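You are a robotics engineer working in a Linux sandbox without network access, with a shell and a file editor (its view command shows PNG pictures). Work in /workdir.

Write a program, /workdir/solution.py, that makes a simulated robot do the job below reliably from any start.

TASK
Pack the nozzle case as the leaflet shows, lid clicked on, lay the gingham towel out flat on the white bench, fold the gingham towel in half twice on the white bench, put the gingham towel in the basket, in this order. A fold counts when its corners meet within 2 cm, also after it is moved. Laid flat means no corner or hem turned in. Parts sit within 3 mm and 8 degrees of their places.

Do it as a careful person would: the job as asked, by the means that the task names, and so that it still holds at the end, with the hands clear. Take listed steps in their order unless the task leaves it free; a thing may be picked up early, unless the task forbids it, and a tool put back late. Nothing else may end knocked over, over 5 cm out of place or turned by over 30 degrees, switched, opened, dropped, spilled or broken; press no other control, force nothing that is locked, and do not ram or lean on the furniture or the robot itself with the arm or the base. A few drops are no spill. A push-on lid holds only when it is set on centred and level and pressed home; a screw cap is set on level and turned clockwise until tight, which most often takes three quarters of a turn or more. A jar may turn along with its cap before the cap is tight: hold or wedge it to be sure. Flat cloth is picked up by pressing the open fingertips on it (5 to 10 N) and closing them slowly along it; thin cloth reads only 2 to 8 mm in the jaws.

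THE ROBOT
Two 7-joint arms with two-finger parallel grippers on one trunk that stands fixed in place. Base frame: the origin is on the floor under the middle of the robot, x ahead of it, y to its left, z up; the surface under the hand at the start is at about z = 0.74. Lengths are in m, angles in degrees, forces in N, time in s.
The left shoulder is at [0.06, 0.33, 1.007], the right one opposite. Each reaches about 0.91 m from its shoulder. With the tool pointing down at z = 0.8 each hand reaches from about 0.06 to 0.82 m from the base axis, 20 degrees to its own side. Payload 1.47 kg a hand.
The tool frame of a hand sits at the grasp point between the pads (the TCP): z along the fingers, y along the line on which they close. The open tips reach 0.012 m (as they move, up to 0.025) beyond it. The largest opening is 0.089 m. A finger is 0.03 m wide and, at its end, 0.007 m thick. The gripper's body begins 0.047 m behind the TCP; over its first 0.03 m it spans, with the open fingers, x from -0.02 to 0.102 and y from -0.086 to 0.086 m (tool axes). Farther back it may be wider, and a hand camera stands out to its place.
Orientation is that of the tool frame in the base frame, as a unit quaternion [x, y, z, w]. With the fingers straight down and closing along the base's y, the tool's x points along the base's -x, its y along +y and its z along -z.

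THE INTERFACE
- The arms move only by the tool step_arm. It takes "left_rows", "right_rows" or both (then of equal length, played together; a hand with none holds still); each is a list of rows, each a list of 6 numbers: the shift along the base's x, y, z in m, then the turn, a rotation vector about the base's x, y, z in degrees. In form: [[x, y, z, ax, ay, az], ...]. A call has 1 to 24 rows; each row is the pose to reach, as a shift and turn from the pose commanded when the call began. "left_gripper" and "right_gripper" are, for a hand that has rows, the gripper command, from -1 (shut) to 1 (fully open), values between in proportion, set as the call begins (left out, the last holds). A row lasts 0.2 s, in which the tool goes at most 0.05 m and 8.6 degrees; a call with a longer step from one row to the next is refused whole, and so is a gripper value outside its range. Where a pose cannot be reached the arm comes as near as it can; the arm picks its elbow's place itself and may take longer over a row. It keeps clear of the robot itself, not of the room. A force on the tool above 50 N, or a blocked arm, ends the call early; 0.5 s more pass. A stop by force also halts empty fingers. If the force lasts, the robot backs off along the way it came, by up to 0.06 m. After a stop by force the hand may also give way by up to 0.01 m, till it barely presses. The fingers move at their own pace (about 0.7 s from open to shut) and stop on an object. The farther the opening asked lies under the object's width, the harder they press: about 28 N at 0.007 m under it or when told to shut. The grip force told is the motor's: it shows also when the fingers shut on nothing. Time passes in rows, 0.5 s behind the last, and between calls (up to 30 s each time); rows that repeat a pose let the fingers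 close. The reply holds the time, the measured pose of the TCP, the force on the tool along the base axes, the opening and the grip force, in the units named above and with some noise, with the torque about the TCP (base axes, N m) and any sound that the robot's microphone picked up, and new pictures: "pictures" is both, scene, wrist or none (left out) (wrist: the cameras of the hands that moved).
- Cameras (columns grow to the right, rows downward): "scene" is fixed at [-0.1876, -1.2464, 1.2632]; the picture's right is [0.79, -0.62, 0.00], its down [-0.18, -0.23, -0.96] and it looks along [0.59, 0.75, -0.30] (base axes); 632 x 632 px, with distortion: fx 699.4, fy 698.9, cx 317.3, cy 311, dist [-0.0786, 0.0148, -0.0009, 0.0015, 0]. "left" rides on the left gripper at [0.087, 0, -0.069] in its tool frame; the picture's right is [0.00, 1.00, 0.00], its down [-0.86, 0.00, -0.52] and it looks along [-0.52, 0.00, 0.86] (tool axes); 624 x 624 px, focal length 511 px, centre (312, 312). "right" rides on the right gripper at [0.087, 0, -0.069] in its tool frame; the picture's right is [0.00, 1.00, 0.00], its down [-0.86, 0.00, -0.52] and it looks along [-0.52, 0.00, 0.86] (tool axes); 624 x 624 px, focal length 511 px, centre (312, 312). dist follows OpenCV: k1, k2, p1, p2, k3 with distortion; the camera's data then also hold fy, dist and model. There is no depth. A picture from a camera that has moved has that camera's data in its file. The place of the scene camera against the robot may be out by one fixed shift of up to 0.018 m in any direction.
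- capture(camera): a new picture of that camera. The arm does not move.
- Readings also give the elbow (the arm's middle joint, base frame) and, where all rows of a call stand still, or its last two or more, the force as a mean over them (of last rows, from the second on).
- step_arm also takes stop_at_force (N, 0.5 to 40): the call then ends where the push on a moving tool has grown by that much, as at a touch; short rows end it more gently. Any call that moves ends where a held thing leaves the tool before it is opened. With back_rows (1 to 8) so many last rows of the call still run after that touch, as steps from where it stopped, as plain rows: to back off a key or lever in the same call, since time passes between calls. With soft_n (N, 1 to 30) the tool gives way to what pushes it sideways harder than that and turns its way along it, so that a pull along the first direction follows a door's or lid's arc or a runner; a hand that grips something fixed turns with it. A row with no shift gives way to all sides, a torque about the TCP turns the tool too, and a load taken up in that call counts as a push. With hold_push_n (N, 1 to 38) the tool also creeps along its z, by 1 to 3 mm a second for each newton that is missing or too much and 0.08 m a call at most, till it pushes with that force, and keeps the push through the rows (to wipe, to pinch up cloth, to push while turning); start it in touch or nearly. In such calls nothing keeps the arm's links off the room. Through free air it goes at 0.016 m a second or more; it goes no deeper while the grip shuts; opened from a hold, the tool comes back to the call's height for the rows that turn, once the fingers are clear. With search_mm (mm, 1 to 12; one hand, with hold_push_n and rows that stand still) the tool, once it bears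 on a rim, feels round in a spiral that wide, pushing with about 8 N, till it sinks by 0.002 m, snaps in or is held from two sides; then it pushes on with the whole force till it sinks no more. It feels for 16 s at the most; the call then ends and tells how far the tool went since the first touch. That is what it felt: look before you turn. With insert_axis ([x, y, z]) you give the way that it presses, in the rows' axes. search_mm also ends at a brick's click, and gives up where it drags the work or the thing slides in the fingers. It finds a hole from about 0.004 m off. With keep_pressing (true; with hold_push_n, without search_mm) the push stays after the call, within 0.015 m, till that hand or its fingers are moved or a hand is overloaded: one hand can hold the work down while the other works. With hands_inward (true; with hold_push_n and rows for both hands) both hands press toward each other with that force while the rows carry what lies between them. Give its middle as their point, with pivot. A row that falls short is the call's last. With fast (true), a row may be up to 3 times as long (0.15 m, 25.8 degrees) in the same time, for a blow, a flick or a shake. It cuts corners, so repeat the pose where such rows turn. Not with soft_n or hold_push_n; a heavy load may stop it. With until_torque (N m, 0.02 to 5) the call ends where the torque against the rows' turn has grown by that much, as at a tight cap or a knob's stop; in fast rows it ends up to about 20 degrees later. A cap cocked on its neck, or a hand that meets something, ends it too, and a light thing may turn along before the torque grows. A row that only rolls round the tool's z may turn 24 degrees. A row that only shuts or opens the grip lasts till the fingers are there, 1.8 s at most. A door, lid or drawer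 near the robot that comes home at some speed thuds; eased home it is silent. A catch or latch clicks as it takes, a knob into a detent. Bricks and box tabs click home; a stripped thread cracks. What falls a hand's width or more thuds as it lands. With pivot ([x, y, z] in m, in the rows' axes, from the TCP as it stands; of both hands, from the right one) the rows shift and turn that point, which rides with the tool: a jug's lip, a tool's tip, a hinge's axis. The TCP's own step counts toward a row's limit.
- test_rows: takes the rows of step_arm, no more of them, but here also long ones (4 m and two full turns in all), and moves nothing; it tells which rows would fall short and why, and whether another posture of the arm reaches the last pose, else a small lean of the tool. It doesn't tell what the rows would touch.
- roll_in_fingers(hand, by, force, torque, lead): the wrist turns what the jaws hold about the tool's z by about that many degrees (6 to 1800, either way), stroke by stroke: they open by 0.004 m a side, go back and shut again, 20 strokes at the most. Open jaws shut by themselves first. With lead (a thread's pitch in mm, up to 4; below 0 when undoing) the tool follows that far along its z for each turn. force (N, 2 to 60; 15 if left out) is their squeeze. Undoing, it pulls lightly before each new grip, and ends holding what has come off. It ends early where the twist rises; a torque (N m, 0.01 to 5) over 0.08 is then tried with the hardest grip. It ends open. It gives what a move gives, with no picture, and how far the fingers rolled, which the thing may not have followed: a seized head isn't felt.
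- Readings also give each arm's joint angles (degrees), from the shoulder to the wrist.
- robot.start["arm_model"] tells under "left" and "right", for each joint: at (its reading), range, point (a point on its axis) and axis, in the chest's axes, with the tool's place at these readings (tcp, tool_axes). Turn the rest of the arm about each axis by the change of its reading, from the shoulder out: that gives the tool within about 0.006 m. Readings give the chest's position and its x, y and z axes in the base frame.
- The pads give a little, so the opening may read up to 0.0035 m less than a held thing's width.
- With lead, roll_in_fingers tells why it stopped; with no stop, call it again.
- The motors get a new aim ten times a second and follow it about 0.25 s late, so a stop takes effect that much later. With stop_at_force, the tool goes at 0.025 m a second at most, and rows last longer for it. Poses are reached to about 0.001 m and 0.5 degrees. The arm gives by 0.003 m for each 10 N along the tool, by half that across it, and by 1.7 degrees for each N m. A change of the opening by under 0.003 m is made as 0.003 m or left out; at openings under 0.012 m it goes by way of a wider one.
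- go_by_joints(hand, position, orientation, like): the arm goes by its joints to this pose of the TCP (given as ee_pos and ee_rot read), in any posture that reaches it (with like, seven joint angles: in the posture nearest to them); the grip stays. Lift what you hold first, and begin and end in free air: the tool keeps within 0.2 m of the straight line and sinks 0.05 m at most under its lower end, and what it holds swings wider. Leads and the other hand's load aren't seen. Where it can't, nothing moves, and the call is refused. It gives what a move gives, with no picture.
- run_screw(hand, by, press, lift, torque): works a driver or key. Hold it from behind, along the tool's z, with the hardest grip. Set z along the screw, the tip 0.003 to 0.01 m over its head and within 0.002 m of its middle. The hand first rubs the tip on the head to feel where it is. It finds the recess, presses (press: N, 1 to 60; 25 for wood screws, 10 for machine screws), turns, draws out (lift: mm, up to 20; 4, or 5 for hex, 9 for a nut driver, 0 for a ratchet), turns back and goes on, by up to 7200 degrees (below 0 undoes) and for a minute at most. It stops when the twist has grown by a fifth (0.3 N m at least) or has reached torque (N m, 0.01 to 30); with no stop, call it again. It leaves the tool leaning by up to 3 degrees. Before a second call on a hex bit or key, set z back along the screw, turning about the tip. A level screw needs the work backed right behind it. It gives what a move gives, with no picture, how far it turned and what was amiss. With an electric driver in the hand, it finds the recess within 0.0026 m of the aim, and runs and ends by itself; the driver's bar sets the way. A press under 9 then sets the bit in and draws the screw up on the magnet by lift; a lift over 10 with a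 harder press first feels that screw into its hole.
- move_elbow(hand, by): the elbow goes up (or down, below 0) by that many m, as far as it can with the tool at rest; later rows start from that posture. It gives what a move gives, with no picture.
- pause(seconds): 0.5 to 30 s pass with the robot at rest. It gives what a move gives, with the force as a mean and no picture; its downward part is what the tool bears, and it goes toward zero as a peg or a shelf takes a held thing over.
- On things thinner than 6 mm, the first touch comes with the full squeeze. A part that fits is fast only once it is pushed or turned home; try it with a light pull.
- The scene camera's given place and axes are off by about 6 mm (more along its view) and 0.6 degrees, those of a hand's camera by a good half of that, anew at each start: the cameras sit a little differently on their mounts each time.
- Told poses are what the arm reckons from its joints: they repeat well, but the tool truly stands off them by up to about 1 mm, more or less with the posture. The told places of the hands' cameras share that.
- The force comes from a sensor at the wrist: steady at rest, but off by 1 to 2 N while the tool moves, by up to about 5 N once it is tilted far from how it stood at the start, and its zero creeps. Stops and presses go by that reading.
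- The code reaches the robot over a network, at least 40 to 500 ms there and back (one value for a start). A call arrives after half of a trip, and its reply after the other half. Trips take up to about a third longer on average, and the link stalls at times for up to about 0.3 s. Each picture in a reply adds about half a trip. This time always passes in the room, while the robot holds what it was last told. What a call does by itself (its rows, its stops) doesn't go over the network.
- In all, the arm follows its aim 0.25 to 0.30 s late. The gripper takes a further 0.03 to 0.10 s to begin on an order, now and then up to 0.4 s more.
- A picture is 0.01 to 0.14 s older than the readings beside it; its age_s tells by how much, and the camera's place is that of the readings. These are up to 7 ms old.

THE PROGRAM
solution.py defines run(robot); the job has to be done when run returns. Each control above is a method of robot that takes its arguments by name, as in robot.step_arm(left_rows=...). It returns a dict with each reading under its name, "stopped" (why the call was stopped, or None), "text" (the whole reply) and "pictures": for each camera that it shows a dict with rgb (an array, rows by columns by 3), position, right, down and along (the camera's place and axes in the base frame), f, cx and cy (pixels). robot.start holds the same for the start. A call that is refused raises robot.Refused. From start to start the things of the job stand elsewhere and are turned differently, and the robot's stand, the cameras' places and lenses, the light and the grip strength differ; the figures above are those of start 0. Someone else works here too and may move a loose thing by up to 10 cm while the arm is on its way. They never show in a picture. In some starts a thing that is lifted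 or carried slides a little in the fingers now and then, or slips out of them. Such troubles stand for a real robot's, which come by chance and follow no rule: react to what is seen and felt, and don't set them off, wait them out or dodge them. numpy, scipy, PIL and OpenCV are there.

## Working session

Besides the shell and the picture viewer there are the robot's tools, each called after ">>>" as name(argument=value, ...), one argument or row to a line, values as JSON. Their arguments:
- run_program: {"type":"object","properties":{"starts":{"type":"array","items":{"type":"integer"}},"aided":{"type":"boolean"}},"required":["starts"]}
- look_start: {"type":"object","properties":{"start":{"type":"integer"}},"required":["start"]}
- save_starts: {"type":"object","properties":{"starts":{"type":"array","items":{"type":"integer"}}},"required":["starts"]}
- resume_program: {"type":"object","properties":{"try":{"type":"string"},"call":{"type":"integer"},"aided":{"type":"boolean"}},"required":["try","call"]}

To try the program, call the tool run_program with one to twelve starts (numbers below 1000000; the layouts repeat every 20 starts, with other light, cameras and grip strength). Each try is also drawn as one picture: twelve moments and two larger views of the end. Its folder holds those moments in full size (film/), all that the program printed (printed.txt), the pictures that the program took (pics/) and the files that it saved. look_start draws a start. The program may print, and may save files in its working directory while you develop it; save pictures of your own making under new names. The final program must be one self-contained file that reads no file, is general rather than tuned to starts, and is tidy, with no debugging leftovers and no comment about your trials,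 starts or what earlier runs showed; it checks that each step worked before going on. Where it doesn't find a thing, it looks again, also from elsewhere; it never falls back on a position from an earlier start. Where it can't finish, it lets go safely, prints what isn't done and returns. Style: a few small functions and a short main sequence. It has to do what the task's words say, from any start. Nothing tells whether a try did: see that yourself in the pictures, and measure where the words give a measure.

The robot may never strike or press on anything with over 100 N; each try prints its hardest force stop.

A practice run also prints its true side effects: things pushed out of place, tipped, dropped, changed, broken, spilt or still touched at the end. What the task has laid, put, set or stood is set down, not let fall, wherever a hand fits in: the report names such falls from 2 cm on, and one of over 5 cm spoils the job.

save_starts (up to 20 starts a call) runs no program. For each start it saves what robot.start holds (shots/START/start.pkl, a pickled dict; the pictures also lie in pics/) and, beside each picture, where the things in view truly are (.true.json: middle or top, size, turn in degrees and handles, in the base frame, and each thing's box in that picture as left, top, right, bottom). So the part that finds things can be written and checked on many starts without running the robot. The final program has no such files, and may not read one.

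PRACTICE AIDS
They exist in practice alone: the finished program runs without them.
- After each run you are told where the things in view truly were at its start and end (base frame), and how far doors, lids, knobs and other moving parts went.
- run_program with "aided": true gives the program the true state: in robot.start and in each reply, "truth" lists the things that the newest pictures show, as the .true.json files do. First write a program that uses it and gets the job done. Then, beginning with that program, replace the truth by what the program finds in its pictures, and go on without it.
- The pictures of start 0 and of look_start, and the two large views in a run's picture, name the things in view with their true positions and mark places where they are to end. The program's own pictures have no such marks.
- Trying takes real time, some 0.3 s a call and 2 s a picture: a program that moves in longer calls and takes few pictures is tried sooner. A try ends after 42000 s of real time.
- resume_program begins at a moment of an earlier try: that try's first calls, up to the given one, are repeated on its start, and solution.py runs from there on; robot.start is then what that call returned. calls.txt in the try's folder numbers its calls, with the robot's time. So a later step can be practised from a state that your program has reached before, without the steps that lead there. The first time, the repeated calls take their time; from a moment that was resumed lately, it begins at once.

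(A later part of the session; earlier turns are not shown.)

View /workdir/v/a.png

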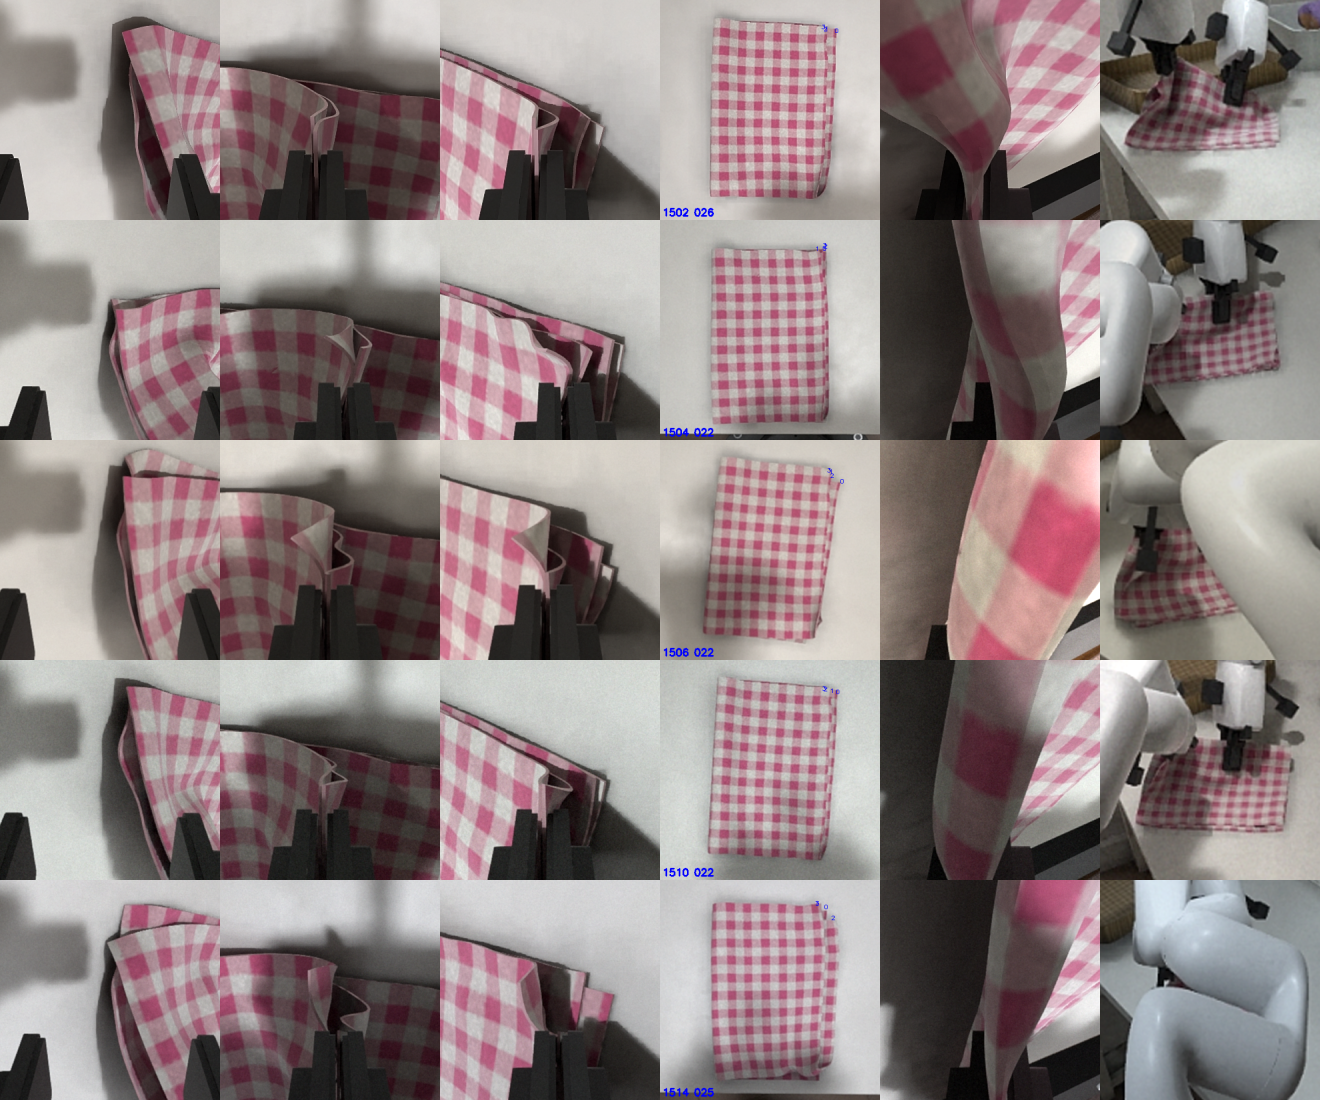

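```bash
cd /workdir && wc -l src/*.py && cat src/e_towel.py
```

```text
   91 src/a_head.py
  133 src/b_arms.py
  283 src/c_case.py
  123 src/d_see.py
  506 src/e_towel.py
   28 src/z_main.py
 1164 total
# ---------------------------------------------------------------- handling cloth (a grip: each hand's fingertip pose)

FINGER, CLOTH = 0.0245, BENCH + 0.005
HEAP = 0.6  # a towel that covers less than this share of its area counts as a heap
SHY = 0.01  # the flat towel lies this far off the middle, away from the basket
GIVE = 0.0015  # a pressing hand gives this far towards the other side
HANDLE = 0.5  # the folded towel is carried by this share of its crease, from the near end
OUTER = {"left": 1, "right": -1}
NEAR, FAR = 1, -1
AHEAD, ASIDE = np.eye(2)
TIP = {"left": (-0.001, -0.013), "right": (0.003, 0.008)}


def by_tips(hand, p, lift=0.0):
    """The pose of the TCP that puts the fingertips at a pose, or that much short of it."""
    tips = p[:3] - rotation(p).apply([0, 0, lift])
    q = leaned(hand, np.r_[tips - rotation(p).apply([0, 0, FINGER]), p[3:]])
    return np.r_[tips - rotation(q).apply([0, 0, FINGER]), q[3:]]


def leaning(grip, lean, way):
    """The grip with the wrists leaned ahead of the fingertips along a way."""
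    return {hand: np.r_[p[:4], lean * unit(heading(-way) - p[3])] for hand, p in grip.items()}


def reach(arms, grip, lifts, **options):
    return arms.move({hand: [by_tips(hand, p, lift) for lift in lifts] for hand, p in grip.items()}, **options)


def middle_of(grip):
    return np.mean(list(grip.values()), 0)[:2]


def carry(arms, grip, stops, **options):
    """Moves the hands as one through stops: x, y and z of their middle, and its turn. Returns the new grip."""
    middle = np.mean(list(grip.values()), 0)[:3]
    way = np.array([np.r_[middle, 0], *stops])
    way = np.vstack([np.linspace(a, b, int(abs(b[3] - a[3]) / 14) + 2)[1:] for a, b in zip(way, way[1:])])
    turns = Rotation.from_euler("z", way[:, 3:], degrees=True)
    paths = {hand: np.c_[way[:, :3] + turns.apply(p[:3] - middle), way[:, 3] + p[3], np.tile(p[4:], (len(way), 1))]
             for hand, p in grip.items()}
    arms.move({hand: [by_tips(hand, p) for p in path] for hand, path in paths.items()}, **options)
    return {hand: path[-1] for hand, path in paths.items()}


def overview(arms, bench):
    """The left hand's view of the whole free space, with the right hand out of its way."""
    arms.move({"left": overhead("left", (bench.front + 0.11, bench.middle), 1.3),
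               "right": pose((max(bench.front + 0.12, 0.4), bench.middle - 0.46), 0.92)}, width=WIDE)
    arms.raise_elbow()
    for hand in BOTH:
        arms.unwind(hand)
    return arms.look("left")


def survey(arms, bench):
    """A view of the towel and its shape; the left hand then comes down well ahead of its shoulder."""
    view = overview(arms, bench)
    shape = towel_shape(view)
    if shape is None:
        shape, view = look_around(arms, (bench.front + 0.2, bench.middle), 0.5, towel_shape, "towel", "left")
    arms.move({"left": pose((max(bench.front + 0.2, 0.44), bench.middle + 0.15), 0.95)})
    return view, shape


def find_bench(arms):
    """Measures the free space; from then on the left elbow stays this side of the basket's far rim."""
    bench = Bench(0.3, 0.05, 0.25)
    for _ in range(4):
        guess, bench = bench, free_bench(overview(arms, bench))
        if bench is None:
            bench = look_around(arms, np.add(guess[:2], [0.2, 0]), 0.5, free_bench, "towel", "left")[0]
        if np.abs(np.subtract(guess, bench)[:2]).max() < 0.03:
            break
    arms.elbow_limit = bench.middle + bench.half + BASKET[0] - 0.06
    return bench


def hover(arms, grip, width, shift_of):
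    """Brings the open hands over their spots and corrects these by a close look."""
    reach(arms, grip, [0.08], width=width)
    arms.hold(grip, pictures="wrist")
    for hand, p in grip.items():
        shift = shift_of(hand, arms.view(hand))
        if shift is None:
            raise Setback("the towel is not where it was seen")
        p[:2] += shift


def touch_down(arms, grip, **options):
    """Lowers the fingertips gently; tells whether they got down without meeting anything."""
    reach(arms, grip, [0.047], **options)
    reach(arms, grip, [0], step=0.005, stop_at_force=4)
    return max(arms.at(hand)[2] - p[2] for hand, p in grip.items()) < FINGER + 0.012


def knead(arms, grip, widths, push=6, rows=1):
    """Keeps the fingertips pressed on the cloth while they go slowly through a series of openings."""
    arms.hold(grip, rows=3, hold_push_n=push)
    for width in widths:
        arms.hold(grip, rows=rows + (width == 0), hold_push_n=push, width=width)


def pinch(arms, grip, widths, push=6):
    """Draws the cloth up between the open fingertips."""
    if not touch_down(arms, grip):
        raise Setback("something is in the way")
    knead(arms, grip, widths, push)


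def release(arms, grip, width=0.028):
    """Opens the fingers, draws them back off the cloth and raises the hands upright."""
    arms.hold(grip, width=width)
    back = {hand: by_tips(hand, p, 0.025) for hand, p in grip.items()}
    arms.move({hand: [p, pose(p, p[2] + 0.06, p[3])] for hand, p in back.items()})


def lift_clear(arms):
    arms.hold(BOTH, width=0.04)
    arms.move({hand: pose(p, max(p[2], 0.87), p[3]) for hand, p in zip(BOTH, map(arms.at, BOTH))})


def put_down(arms, bench):
    """Draws whatever cloth still hangs from the hands down onto the bench and lets go of it."""
    grip = {hand: pose(p, p[2], p[3]) for hand, p in zip(BOTH, map(arms.at, BOTH))
            if 0.0005 < arms.opening(hand) < 0.015 and p[2] > BENCH + 0.06}
    if len(grip) == 1:
        (hand,), (other,) = grip, set(BOTH) - set(grip)
        arms.move({other: pose((max(bench.front + 0.12, 0.4), bench.middle + 0.42 * OUTER[other]), 1.0)}, width=0.04)
        way = [(0.24, 0.0, 1.3), (0.24, -0.17, 1.26), (0.12, 0.16, 0.85), (0.1, 0.19, 0.78)]
        arms.move({hand: [pose((bench.front + x, bench.middle + y * OUTER[hand]), z) for x, y, z in way]}, step=0.04)
    elif grip:
        apart = np.abs(grip["left"] - grip["right"])
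        way, length = (-AHEAD, 0.285) if apart[1] > apart[0] else (ASIDE, 0.2)
        lay(arms, grip, length, [bench.front + 0.18, bench.middle] + 0.42 * length * way, way)
    lift_clear(arms)


def stretch(arms, grip):
    """Moves the hands apart till the edge between them is just taut."""
    def pull():
        arms.hold(BOTH, rows=3)
        return (arms.last["right_contact_force"][1] - arms.last["left_contact_force"][1]) / 2

    def spaced(gap):
        return {hand: np.r_[p[0], middle_of(grip)[1] + OUTER[hand] * gap / 2, p[2:]] for hand, p in grip.items()}
    slack = pull()
    reach(arms, spaced(0.48), [0], step=0.01, stop_at_force=3)
    gap = arms.at("left")[1] - arms.at("right")[1]
    while pull() - slack > 1.2 and gap > 0.2:
        gap -= 0.008
        reach(arms, spaced(gap), [0])
    return spaced(gap)


def lay(arms, grip, length, end, way, drag=0.02, height=0.007, run_up=0.05):
    """Lands the foot of the hanging cloth and draws it out flat along a way, the hands ending at end."""
    grip = carry(arms, grip, [(*end - (length + drag + run_up) * way, BENCH + length + 0.03, 0)], step=0.04, rest=2)
    stops = [(length + drag - 0.02, length - 0.015), (0.04, height + 0.018), (0, height)]
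    return carry(arms, grip, [(*end - back * way, BENCH + up, 0) for back, up in stops], step=0.04)


# ---------------------------------------------------------------- spreading and folding the towel

def hem(shape, side):
    """The near or far hem: its corner for each hand, and its turn."""
    left, right = shape.corners[[0, 1] if side == NEAR else [3, 2]]
    return {"left": left, "right": right}, heading(left - right) - 90


def inside(bench, shape, side, across, along):
    """A grip that closes across the hem, inside both of its corners and clear of what stands beside them."""
    corners, turn = hem(shape, side)
    grip = {}
    for hand, corner in corners.items():
        inset = max(along, OUTER[hand] * (corner[1] - bench.middle) - bench.half + 0.018)
        spot = corner + side * across * unit(turn) - OUTER[hand] * inset * unit(turn + 90)
        grip[hand] = pose(spot, CLOTH, 180 - 90 * OUTER[hand] + turn)
    if grip["left"][1] - grip["right"][1] < 0.23:
        raise Setback("the towel leaves no room for both hands")
    return grip


def flaw(shape, side):
    """How much is turned in along the near or far hem."""
    first = 0 if side == NEAR else 2
    return max(shape.blunt[first:first + 2].max(), (TOWEL[0] - shape.sides[first]) / 3)


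def is_flat(shape, tolerance):
    full_size = shape.sides[[1, 3]].min() > TOWEL[1] - tolerance and shape.area > 0.97
    return full_size and max(flaw(shape, NEAR), flaw(shape, FAR)) < tolerance


def spread(arms, bench, shape, side, flip):
    """Hangs the towel from the corners of a hem and lays it down, turned over or not; returns where that hem ends."""
    corners, turn = hem(shape, side)
    heaped = shape.area < HEAP
    if heaped:
        grip, turn = {hand: pose(corner + TIP[hand], CLOTH) for hand, corner in corners.items()}, 0
        if grip["left"][1] - grip["right"][1] < 0.19:
            raise Setback("the towel leaves no room for both hands")
    else:
        grip = inside(bench, shape, side, 0.01, 0.01)
    hover(arms, grip, 0.04, lambda hand, view: corner_shift(view, corners[hand], turn + OUTER[hand] * (90 + 45 * side)))
    pinch(arms, grip, (0.028, 0.016, 0))
    if min(map(arms.opening, BOTH)) < 0.001:
        raise Setback("missed a corner")
    gap = np.linalg.norm(grip["left"][:2] - grip["right"][:2]) - 0.02
    high = {hand: pose((bench.front + 0.22, bench.middle + OUTER[hand] * gap / 2), 1.075, p[3] - turn, -15 * heaped)
            for hand, p in grip.items()}
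    arms.move({hand: [by_tips(hand, grip[hand], 0.05), by_tips(hand, high[hand])] for hand in BOTH})
    grip = stretch(arms, high)
    bunched = (grip["left"][1] - grip["right"][1] < 0.41) * np.sign(arms.opening("right") - arms.opening("left"))
    way = side if flip else -side
    end = (bench.front + (0.325 if way > 0 else 0.055), bench.middle - SHY + 0.033 * bunched)
    release(arms, lay(arms, grip, 0.285, np.array(end), way * AHEAD))
    return -way


def centre(arms, bench, shape):
    """Slides the towel back if it is too close to the basket or to what stands behind it; returns its shape."""
    far, left = shape.corners.max(0)
    off = np.array([bench.front + 0.345 - far, bench.middle - SHY - shape.corners[:, 1].mean()])
    if off[0] > -0.012 and left < bench.middle + bench.half - 0.006:
        return shape
    if not touch_down(arms, inside(bench, shape, NEAR, 0.05, shape.sides[0] / 2 - 0.14), width=0):
        raise Setback("something is in the way")
    arms.hold(BOTH, rows=3, hold_push_n=5)
    arms.move({hand: arms.at(hand) + np.r_[off, 0, 0, 0, 0] for hand in BOTH}, step=0.012, hold_push_n=5)
    arms.rise(BOTH, 0.08)
    return survey(arms, bench)[1]


def iron(arms, bench, shape, side):
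    """Strokes the corners of a hem outwards, just over the cloth, and presses them flat."""
    ends = inside(bench, shape, side, 0.0, 0.009 - np.clip(TOWEL[0] - 0.01 - shape.sides[1 - side], 0, 0.03))
    if touch_down(arms, inside(bench, shape, side, 0.06, 0.05), width=0):
        reach(arms, ends, [-0.001], step=0.015)
        arms.hold(BOTH, rows=4, hold_push_n=8)
    arms.rise(BOTH, 0.075)


def knead_corner(arms, shape, index, inset, widths, z=BENCH + 0.002):
    """Works a corner between two fingertips on its diagonal, the outer one on its very tip."""
    hand, side = ("left", "right", "right", "left")[index], NEAR if index < 2 else FAR
    corner, outward = shape.corners[index], hem(shape, side)[1] + OUTER[hand] * (90 + 45 * side)
    spot = corner - inset * unit(outward) + 0.004 * OUTER[hand] * side * unit(outward + 90)
    grip = {hand: pose(spot, CLOTH, wrap(outward + 90, 180, 180))}
    hover(arms, grip, widths[0], lambda _, view: corner_shift(view, corner, outward, z))
    if touch_down(arms, grip):
        knead(arms, grip, widths[1:], rows=3)
    reach(arms, grip, [0.08])


def smooth(arms, bench, sides):
    """Pulls pleats out of the corners of these hems and irons them; returns the towel's shape."""
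    shape = survey(arms, bench)[1]
    if shape.area < 0.75:
        return shape
    pleated = [index for side in sides for index in (1 - side, 2 - side) if shape.blunt[index] > 0.012]
    for index in pleated:
        knead_corner(arms, shape, index, 0.034, (0.044, 0.059, 0.074, WIDE))
        shape = survey(arms, bench)[1]
    for side in sides:
        iron(arms, bench, shape, side)
    return survey(arms, bench)[1]


def flatten(arms, bench):
    """Spreads and smooths the towel till it lies flat; a hem that stays tucked under is turned to the top."""
    shape, held, flip = survey(arms, bench)[1], FAR, True
    for tolerance in np.linspace(0.013, 0.023, 7):
        try:
            heaped, tucked = shape.area < HEAP, flaw(shape, -held) > max(0.02, flaw(shape, held))
            flip = heaped or not flip and (tucked or tolerance > 0.019)
            side = NEAR if heaped else held if flip else -held
            held = spread(arms, bench, centre(arms, bench, shape) if side == FAR else shape, side, flip)
            shape = smooth(arms, bench, [-held] if flip else [held, -held])
            if not flip and shape.blunt.max() > 0.012:
                shape = smooth(arms, bench, [NEAR if shape.blunt.argmax() < 2 else FAR])
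            if not flip and is_flat(shape, tolerance):
                # Spreading leaves the far left corner curled up; arching it the other way takes that out.
                shape = centre(arms, bench, shape)
                return knead_corner(arms, shape, 3, 0.024, (0.044, 0.034, 0.024, 0.044), BENCH + 0.012)
        except Setback:
            put_down(arms, bench)
            shape = survey(arms, bench)[1]
    raise Setback("the towel does not lie flat")


def beside(grip):
    """The grip with each hand upright and well out to its own side."""
    return {hand: pose(p[:2] + 0.11 * OUTER[hand] * ASIDE, p[2], p[3]) for hand, p in grip.items()}


def over_middle(arms, view, shape, yaws, insets):
    """Brings a far and a near hand (in the order of yaws) over the towel's middle line; returns grip and turn."""
    near, far = middle_line(shape)
    turn = heading(far - near)
    spots = far - insets[0] * unit(turn), near + insets[1] * unit(turn)
    grip = {hand: pose(spot, CLOTH, yaw + turn) for (hand, yaw), spot in zip(yaws.items(), spots)}
    reach(arms, beside(grip), [0.13], width=0.043)
    hover(arms, grip, 0.043, lambda hand, close: weave_shift(close, view, grip[hand][:2]))
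    return {hand: p + [0, OUTER[hand] * GIVE, 0, 0, 0, 0] for hand, p in grip.items()}, turn


def check_hold(arms, grip, least):
    """Lifts the pinched cloth a little; if a hand holds less than its least thickness, both smooth it down again."""
    reach(arms, grip, [0.02], step=0.02)
    if any(arms.opening(hand) < thickness for hand, thickness in zip(BOTH, least)):
        reach(arms, grip, [0], step=0.01)
        knead(arms, grip, np.arange(0.014, 0.07, 0.012), 8)
        reach(arms, grip, [0.07])
        reach(arms, beside(grip), [0.12])
        raise Setback("missed a layer of the towel")


def fold_once(arms, bench, view, shape):
    """Lifts the towel across its middle so that it hangs double, turns it a quarter and lays it down, crease near."""
    too_far = strain("right", pose(shape.corners[2:].mean(0) - 0.02 * AHEAD, CLOTH + FINGER)) > 0
    side, length = 1 if too_far else -1, TOWEL[0] / 2 - 0.02
    yaws = {hand: 180 - 90 * (OUTER[hand] + side) for hand in BOTH[::side]}
    grip, turn = over_middle(arms, view, shape, yaws, (0.024, 0.024))
    pinch(arms, grip, (0.031, 0.018, 0), 8)
    check_hold(arms, grip, (0.001, 0.001))
    room, top = bench.half - TOWEL[1] / 2 - 0.02, BENCH + length + 0.035
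    end = np.clip([0.36, 0.04], [bench.front + 0.07, bench.middle - room], [bench.front + 0.1, bench.middle - 0.015])
    stops = [(*middle_of(grip), top, 20 * side - turn), (bench.front + 0.22, end[1], top, 90 * side - turn)]
    grip = carry(arms, grip, stops, step=0.035)
    release(arms, lay(arms, leaning(grip, 55, -end), length, end, -AHEAD, height=0.015, run_up=0.03), 0.02)


P = dict(th=35, e=0.032, deep=-0.003, ci=0.011, cs=30, cw=0, cp=25, cl=30, inY=0.003, cd=0.025)


def take_corners(arms, corner, turn):
    """Scoops up both layers of a raised edge just short of its far corner; returns where that corner is, or None."""
    spot = corner - P["e"] * unit(turn) - P["deep"] * unit(turn + 90)
    grip = leaning({"left": pose(spot, BENCH, 180 + turn)}, 30, unit(turn + 90))
    hover(arms, grip, 0.05, lambda _, view: corner_shift(view, corner, turn + 25, BENCH + 0.005))
    for width in (0.05, 0.03, 0.015, 0):
        grip["left"][2] = BENCH + max(width / 4 + 0.0055, 0.008)
        if width == 0.05:
            touch_down(arms, grip)
        else:
            reach(arms, grip, [0], width=width, rest=1)
    if arms.opening("left") > 0.002:
        return corner + grip["left"][:2] - spot
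    reach(arms, grip, [0, 0, 0.08], width=0.05)


def pinch_near_end(arms, shape, inset, yaw):
    """The right hand pinches the near end of the towel's left side, with the left hand out of its way."""
    near, far = shape.corners[[0, 3]]
    turn = heading(far - near)
    grip = {"right": pose(near + inset * unit(turn - 45), CLOTH, yaw + turn)}
    arms.move({"left": pose(far + 0.08 * ASIDE, 0.95), "right": pose(near - 0.12 * ASIDE, 0.92, yaw + turn)})
    hover(arms, grip, 0.04, lambda _, view: corner_shift(view, near, turn + 135, BENCH + 0.008))
    pinch(arms, grip, (0.028, 0.016, 0))
    return grip


def raise_side(arms, shape, grip, slope, swing):
    """Raises the pinched end of the left side and swings it to the right, both about the far end."""
    near, far = shape.corners[[0, 3]]
    turn, (back, up) = heading(far - near), (shape.sides[3] - 0.014) * unit(slope)
    raised = pose(far - back * unit(turn + swing), BENCH + up - 0.005, grip["right"][3] + swing)
    reach(arms, leaning({"right": raised}, 20, unit(turn - 110)), [0], step=0.03)
    return raised


def give_up(arms, grip, why):
    """The right hand lays the pinched end back where it took it, and both hands withdraw."""
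    arms.move({"left": pose(arms.at("left")[:2] + 0.04 * ASIDE, 0.95)}, width=0.05)
    reach(arms, grip, [0.01], step=0.025)
    release(arms, grip)
    raise Setback(why)


def take_side(arms, shape):
    """Takes the left side of the once folded towel at both ends; returns where its far corner is."""
    far, turn = shape.corners[3], heading(shape.corners[3] - shape.corners[0])
    grip = pinch_near_end(arms, shape, 0.017, 360)
    for swing in (20, 28, 35):
        if arms.opening("right") > 0.002:
            raise_side(arms, shape, grip, P["th"], swing)
            with suppress(Setback):
                corner = take_corners(arms, far + 0.014 * unit(turn + 140), turn + swing)
                if corner is not None:
                    return corner
    give_up(arms, grip, "missed a layer of the towel")


def along_side(near, far, inward, up, leans, pitch):
    """The grip on both ends of a side, so far to its left and so high, the wrists leaned to the right and back."""
    turn = heading(far - near)
    ends = far - 0.026 * unit(turn), near + 0.015 * unit(turn)
    return {hand: np.r_[end + inward * unit(turn + 90), BENCH + up, turn + yaw, way * pitch, way * lean]
            for hand, end, yaw, way, lean in zip(BOTH, ends, (180, 360), (-1, 1), leans)}


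def fold_again(arms, bench, view, shape):
    """Turns the left half of the folded towel over like a page and sets its corners on the right ones."""
    far = np.array([take_side(arms, shape)[0], min(bench.middle, 0.02)])
    near, turn = far + shape.corners[0] - shape.corners[3], heading(shape.corners[3] - shape.corners[0])
    for stop in [(0.22, 0.13, (-15, 25), 0), (0.12, 0.105, (0, 20), 10), (0.065, 0.07, (5, 15), 10)]:
        reach(arms, along_side(near, far, *stop), [0], step=0.025)
    arms.hold(BOTH, pictures="wrist")
    near, far = near - 0.015 * (AHEAD - ASIDE), far - 0.015 * AHEAD
    near_shift = corner_shift(arms.view("right"), near, turn - 135, BENCH + 0.008, 0.06)
    far_shift = corner_shift(arms.view("left"), far, turn - 45, BENCH + 0.004, 0.06)
    if near_shift is None or far_shift is None:
        raise Setback("the towel is not where it was seen")
    far = far + far_shift
    near = far + shape.sides[3] * unit(heading(near + near_shift - far))
    for inward, up in ((0.03, 0.04), (P["inY"], 0.017)):
        reach(arms, along_side(near, far, inward, up, (45, 30), 20), [0], step=0.015)
    release(arms, along_side(near, far, P["inY"], 0.021, (45, 30), 20), 0.018)
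    reach(arms, beside(along_side(near, far, 0, 0.13, (0, 0), 0)), [0])


def folds_in(shape):
    """How often the towel is folded, going by its sides; None if it is neither flat nor neatly folded."""
    for folds, size in enumerate([TOWEL, TOWEL[::-1] / [1, 2], TOWEL[::-1] / 2]):
        if np.abs(shape.sides - np.tile(size, 2)).max() < 0.03:
            return folds


def fold_twice(arms, bench):
    for _ in range(7):
        view, shape = survey(arms, bench)
        folds = folds_in(shape)
        if folds == 2:
            return
        if folds is None:
            flatten(arms, bench)
            continue
        try:
            (fold_once, fold_again)[folds](arms, bench, view, shape)
        except Setback:
            put_down(arms, bench)
    raise Setback("the folds do not come out right")


def take_crease(arms, shape):
    """The right hand raises the closed corner, so that the left one can take the crease by its faces, and lets go."""
    far, turn, slope, swing = shape.corners[3], heading(shape.corners[3] - shape.corners[0]), P["cs"], P["cw"]
    corner = pinch_near_end(arms, shape, P["ci"], 405)
    mark(arms, "tip", "right")
    if arms.opening("right") < 0.002:
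        give_up(arms, corner, "missed the corner")
    raised = raise_side(arms, shape, corner, slope, swing)
    edge = HANDLE * np.r_[far, BENCH] + (1 - HANDLE) * raised[:3]
    grip = {"left": np.r_[edge, 180 + turn + swing, P["cp"], P["cl"]]}
    reach(arms, grip, [0.08], width=0.06)
    mark(arms, "over")
    reach(arms, grip, [0.02])
    reach(arms, grip, [-P["cd"]], step=0.008, stop_at_force=4)
    mark(arms, "down")
    for width in (0.04, 0.02, 0):
        arms.hold(LEFT, width=width)
    mark(arms, "crease")
    if arms.opening("left") < 0.003:
        give_up(arms, corner, "missed the crease")
    span = np.linalg.norm(raised[:3] - edge) - 0.005
    grip = {"left": pose(edge, BENCH + 0.03, 180 + turn + swing)}
    level = leaning({"right": pose(edge[:2] - span * unit(turn + swing - 8), BENCH + 0.04, raised[3])}, 20, unit(turn - 170))
    reach(arms, {**leaning(grip, 25, ASIDE), **level}, [0], step=0.02)
    release(arms, level)
    arms.move({"right": arms.at("right") + [0, -0.15, 0.03, -120, 0, 0]})
    mark(arms, "handed")
    return grip


def mark(arms, tag, hand="left"):
    pass


def to_basket(arms, grip, basket):
    """Draws the folded towel by its crease low over the basket's rim and lays it on the bottom."""
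    way, turn = unit(basket[2] + 90), basket[2] + 180 - grip["left"][3]
    middle = basket[:2] + (HANDLE - 0.5) * TOWEL[0] / 2 * unit(basket[2])
    stops = [(*middle_of(grip), BENCH + 0.02, 0), (*middle - 0.23 * way, BENCH + 0.03, turn)]
    grip = carry(arms, leaning(grip, 0, way), stops, step=0.025)
    stops = [(-0.15, 0.1), (-0.04, 0.1), (0.028, 0.035), (0.038, 0.015)]
    release(arms, carry(arms, grip, [(*middle + along * way, BENCH + up, 0) for along, up in stops], step=0.02))


def stow(arms, bench):
    """Brings the folded towel into the basket and looks whether it lies within the rim."""
    for _ in range(4):
        arms.hold(LEFT, width=WIDE)
        basket, view = look_around(arms, (bench.front + 0.17, bench.middle + 0.39), 0.52, find_basket, "basket", "left")
        if lies_in(towel_shape(view, BENCH + 0.012), basket):
            return
        shape = survey(arms, bench)[1]
        if folds_in(shape) != 2:
            raise Setback("the towel does not lie folded on the bench or in the basket")
        try:
            to_basket(arms, take_crease(arms, shape), basket)
        except Setback:
            lift_clear(arms)
    raise Setback("the towel does not come along")
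```

```bash
cd /workdir && cat src/a_head.py src/b_arms.py src/z_main.py && cat build.py m_p4.py
```

```text
"""Packs the nozzle case, then spreads the gingham towel, folds it twice and lays it in the basket."""
from collections import namedtuple
from contextlib import suppress
from itertools import product

import cv2
import numpy as np
from scipy.ndimage import map_coordinates
from scipy.spatial.transform import Rotation

BENCH = 0.74
WIDE = 0.089
BOTH, LEFT, RIGHT = ("left", "right"), ("left",), ("right",)
SHOULDER = {"left": np.array([0.06, 0.33, 1.007]), "right": np.array([0.06, -0.33, 1.007])}
MOUNT = np.array([0.0, -0.0388, -0.104])


class Setback(Exception):
    """A step did not go as planned; the caller looks again and tries anew."""


# ---------------------------------------------------------------- geometry

def unit(angle):
    return np.stack([np.cos(np.radians(angle)), np.sin(np.radians(angle))], -1)


def heading(v):
    return np.degrees(np.arctan2(v[1], v[0]))


def wrap(angle, about=0.0, period=360.0):
    return about + (angle - about + period / 2) % period - period / 2


def at_height(xy, z):
    return np.concatenate([xy, np.broadcast_to(z, np.shape(xy)[:-1])[..., None]], -1)


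def pose(xy, z, yaw=180.0, pitch=0.0):
    """Tool pose; the camera faces towards yaw, and a pitch of -31 makes it look straight down."""
    return np.array([xy[0], xy[1], z, yaw, pitch, 0.0])


def rotation(p):
    return Rotation.from_euler("ZYX", [p[3], -p[4], p[5]], degrees=True) * Rotation.from_quat([0, 1, 0, 0])


def strain(hand, p, elbow_limit=1.0):
    """1 where a pose is too far out, -1 where it folds the arm up or puts its elbow too far left, else 0."""
    along = rotation(p).apply([0, 0, 1])
    wrist = p[:3] - 0.247 * along - SHOULDER[hand]
    if np.hypot(wrist @ along, np.linalg.norm(np.cross(wrist, along)) - 0.076) > (0.64 if p[2] < 0.8 else 0.63):
        return 1
    out = np.linalg.norm(wrist[:2])
    span = np.hypot(out - 0.076, wrist[2])
    upper_arm = np.arctan2(wrist[2], out - 0.076) + np.arccos(np.clip((span - 0.035 / span) / 0.594, -1, 1))
    elbow = SHOULDER[hand][1] + 0.297 * np.cos(upper_arm) * wrist[1] / out
    return -int(p[2] > 0.9 and out < 0.26 or 0.82 < p[2] < 1.15 and elbow > elbow_limit)


def leaned(hand, p, elbow_limit=1.0):
    """The pose with the tool leaned as far as the arm needs to reach it."""
    way, out = strain(hand, p, elbow_limit), heading(p[:2] - SHOULDER[hand][:2])
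    for lean in range(0, 50, 2):
        q = p + np.r_[0, 0, 0, 0, way * lean * unit(out - p[3])]
        if strain(hand, q, elbow_limit) * way <= 0:
            break
    return q


def overhead(hand, xy, z):
    """The pose in which the hand's camera looks at a point of the bench from this height, straight down if it can."""
    for slant in range(0, 32, 3):
        p = pose(np.add(xy, [(z - BENCH) * np.tan(np.radians(slant)), 0]), z, 180, slant - 31)
        p[:3] -= rotation(p).apply([0.087, 0, -0.069])
        if strain(hand, p) >= 0:
            break
    return p


def search(score, guess, span, steps=7, rounds=5):
    """Coarse-to-fine grid search; returns the best parameters and their score."""
    grid = np.array(list(product(np.linspace(-1, 1, steps), repeat=len(guess))))
    for level in range(rounds):
        tries = guess + grid * span * (2.5 / steps) ** level
        scores = score(tries)
        guess = tries[np.argmax(scores)]
    return guess, scores.max()


# ---------------------------------------------------------------- cameras and arms

class View:
    """One picture of a hand camera, which stands off the TCP by mount (in the camera's axes)."""

    def __init__(self, picture, tcp, mount):
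        self.rgb = picture["rgb"].astype(np.float32)
        self.grey = self.rgb.mean(2)
        self.axes = np.array([picture["right"], picture["down"], picture["along"]])
        self.position = tcp + mount @ self.axes
        self.f, self.centre = picture["f"], np.array([picture["cx"], picture["cy"]]) - 0.5

    def project(self, points):
        local = (points - self.position) @ self.axes.T
        return self.f * local[..., :2] / np.maximum(local[..., 2:], 1e-3) + self.centre

    def sees(self, points, margin=0):
        return np.all(np.abs(self.project(points) - self.centre) < self.centre - margin, -1)

    def sample(self, image, points):
        pixels = self.project(points)
        return map_coordinates(image, [pixels[..., 1], pixels[..., 0]], order=1, mode="nearest")

    def on_plane(self, pixels, z):
        rays = at_height((pixels - self.centre) / self.f, 1.0) @ self.axes
        return self.position[:2] + rays[..., :2] * (z - self.position[2]) / np.minimum(rays[..., 2:], -1e-3)


def fit_mount(picture, tcp, turn):
    """Where the hand's camera really sits, from the outline of the wide open fingers."""
    view, along = View(picture, tcp, MOUNT), np.linspace(0.15, 0.9, 12)[:, None]
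    edge = np.array([-0.015, 0.045, 0.012]) + np.vstack([along * [0.03, 0, 0], along * [0, 0, -0.012]])
    edge = np.vstack([edge, edge * [1, -1, 1]])
    outward = np.tile(np.repeat([[0, 0, 1.0], [-1, 0, 0]], 12, 0), (2, 1))
    points = np.array([tcp + turn.apply(edge + outward * d / 1000) for d in (0.4, 1.2, 4, -0.4, -1.2, -4)])
    dark = np.median(view.sample(view.grey, tcp + turn.apply(edge * [0.3, 1, 0])))
    light = np.clip((view.grey - dark) / (dark + 30), 0.2, 1.2)

    def score(mounts):
        values = view.sample(light, points - ((mounts - MOUNT) @ view.axes)[:, None, None])
        return (values[:, :3] - values[:, 3:]).mean((1, 2))
    return search(score, MOUNT, np.array([0.008, 0.008, 0.014]), steps=9)


class Arms:
    """Absolute poses and calibrated pictures on top of the robot's relative rows."""

    def __init__(self, robot):
        self.robot, self.last = robot, robot.start
        self.yaw = {"left": 180 + self.last["left_joint angles"][6], "right": 180 - self.last["right_joint angles"][6]}
        self.mount = {hand: (MOUNT, 0.0) for hand in BOTH}
        self.elbow_limit = 0.385
        for hand in BOTH:
            if hand in self.last["pictures"]:
                self.view(hand)

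    def at(self, hand):
        turn = Rotation.from_quat(self.last[hand + "_ee_rot"]) * Rotation.from_quat([0, 1, 0, 0]).inv()
        yaw, pitch, roll = turn.as_euler("ZYX", degrees=True)
        return np.r_[self.last[hand + "_ee_pos"], wrap(yaw, self.yaw[hand]), -pitch, roll]

    def opening(self, hand):
        return self.last[hand + "_opening"]

    def view(self, hand):
        picture, here = self.last["pictures"][hand], self.at(hand)
        if self.opening(hand) > WIDE - 0.001 and self.mount[hand][1] < 0.9:
            self.mount[hand] = max(self.mount[hand], fit_mount(picture, here[:3], rotation(here)), key=lambda m: m[1])
        return View(picture, here[:3], self.mount[hand][0])

    def look(self, hand):
        self.hold([hand], pictures="wrist")
        return self.view(hand)

    def play(self, rows, width=None, **options):
        """Plays equally long lists of poses; tells whether a touch that was asked for ended them."""
        for first in range(0, len(next(iter(rows.values()))), 24):
            call = dict(options)
            for hand, poses in rows.items():
                here, part = self.at(hand), poses[first:first + 24]
                call[hand + "_rows"] = [
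                    np.r_[p[:3] - here[:3], (rotation(p) * rotation(here).inv()).as_rotvec(degrees=True)].tolist()
                    for p in part]
                if width is not None:
                    call[hand + "_gripper"] = float(np.clip(2 * width / WIDE - 1, -1, 1))
            self.last = self.robot.step_arm(**call)
            self.yaw.update({hand: self.at(hand)[3] for hand in rows})
            stop = self.last["stopped"]
            if stop and "stop_at_force" in options and "changed by" in stop:
                return True
            if stop and not ("hold_push_n" in options and "held thing" in stop):
                raise Setback(stop)
            off = max(np.linalg.norm(self.at(h)[:3] - poses[first:first + 24][-1][:3]) for h, poses in rows.items())
            if off > 0.015 and "hold_push_n" not in options:
                raise Setback("a pose was out of reach")
        return False

    def raise_elbow(self):
        """Brings the left elbow back over its arm, where it is clear of the wall."""
        if abs(self.last["left_joint angles"][2]) > 20:
            self.last = self.robot.move_elbow(hand="left", by=0.2)

    def unwind(self, hand):
        """Takes the twist out of an upper arm that has wound itself up; for a hand in free air at a yaw of 180."""
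        joints, here = self.last[hand + "_joint angles"], self.at(hand)
        if abs(joints[2]) > 40:
            swing = float(wrap(joints[0] + joints[2]))
            with suppress(self.robot.Refused):
                self.last = self.robot.go_by_joints(hand=hand, position=here[:3].tolist(),
                                                    orientation=rotation(here).as_quat().tolist(),
                                                    like=[swing, -15, 0, joints[3], 0, joints[5], swing])

    def move(self, paths, step=0.048, rest=0, **options):
        """Moves one or both hands in straight lines through a pose or a list of poses."""
        if "left" in paths and self.last["left_elbow"][1] > 0.385:
            self.raise_elbow()
        ways = {hand: [self.at(hand)] + [leaned(hand, p, self.elbow_limit) for p in np.atleast_2d(path)]
                for hand, path in paths.items()}
        rows = {hand: [] for hand in ways}
        for leg in range(1, len(next(iter(ways.values())))):
            spans = [way[leg] - way[leg - 1] for way in ways.values()]
            count = max(max(np.linalg.norm(s[:3]) / step, np.linalg.norm(s[3:]) / 7.0) for s in spans)
            for hand, way in ways.items():
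                rows[hand] += list(np.linspace(way[leg - 1], way[leg], max(int(np.ceil(count)), 1) + 1)[1:])
        return self.play({hand: r + r[-1:] * rest for hand, r in rows.items()}, **options)

    def rise(self, hands, by, **options):
        return self.move({hand: self.at(hand) + [0, 0, by, 0, 0, 0] for hand in hands}, **options)

    def hold(self, hands, rows=1, **options):
        return self.play({hand: [self.at(hand)] * rows for hand in hands}, **options)


# ---------------------------------------------------------------- the job

def attempt(step, recover, arms, *args, tries=3):
    """Runs a step; after a setback the hands let go safely and the step begins anew with a look."""
    for left in reversed(range(tries)):
        try:
            return step(arms, *args)
        except (Setback, arms.robot.Refused):
            recover(arms)
            if not left:
                raise


def run(robot):
    arms = Arms(robot)
    to_do = ["pack the nozzles", "click the lid on", "lay the towel flat", "fold it twice", "put it in the basket"]
    try:
        case = attempt(pack_nozzles, stand_down, arms)
        to_do.pop(0)
        attempt(close_lid, stand_down, arms, case)
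        to_do.pop(0)
        bench = attempt(find_bench, lift_clear, arms)
        for step in (flatten, fold_twice, stow):
            attempt(step, lift_clear, arms, bench, tries=2)
            to_do.pop(0)
        print("The case is packed and shut, and the towel lies folded in the basket.")
    except (Setback, robot.Refused) as trouble:
        print(f"Stopped: {trouble}. Not done: {', '.join(to_do)}.")
import sys,glob
# usage: build.py [dev_main.py]  -> solution.py
src=''.join(open(f).read() for f in sorted(glob.glob('/workdir/src/[a-y]_*.py')))
if len(sys.argv)>1:
    src+=(open('/workdir/src/z_main.py').read() if glob.glob('/workdir/src/z_main.py') else '')+'\n'+open('/workdir/devhook.py').read()+'\n'+open(sys.argv[1]).read()
else: src+=open('/workdir/src/z_main.py').read()
open('/workdir/solution.py','w').write(src); compile(src,'solution.py','exec'); print(len(src.split('\n')),'lines')
exec(open('/workdir/m_cl.py').read())
exec(open('/workdir/flipdev.py').read())
OUT[0]=lambda *a: log('TELL',*a)
def mark(arms,tag,hand='left'):
    if tag in ('tip','crease','handed'): tell(arms,tag); snap(arms,tag,hand)
_stow=stow
def stow(arms,bench):
    _stow(arms,bench); tell(arms,'basket')
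LIMIT=540
```

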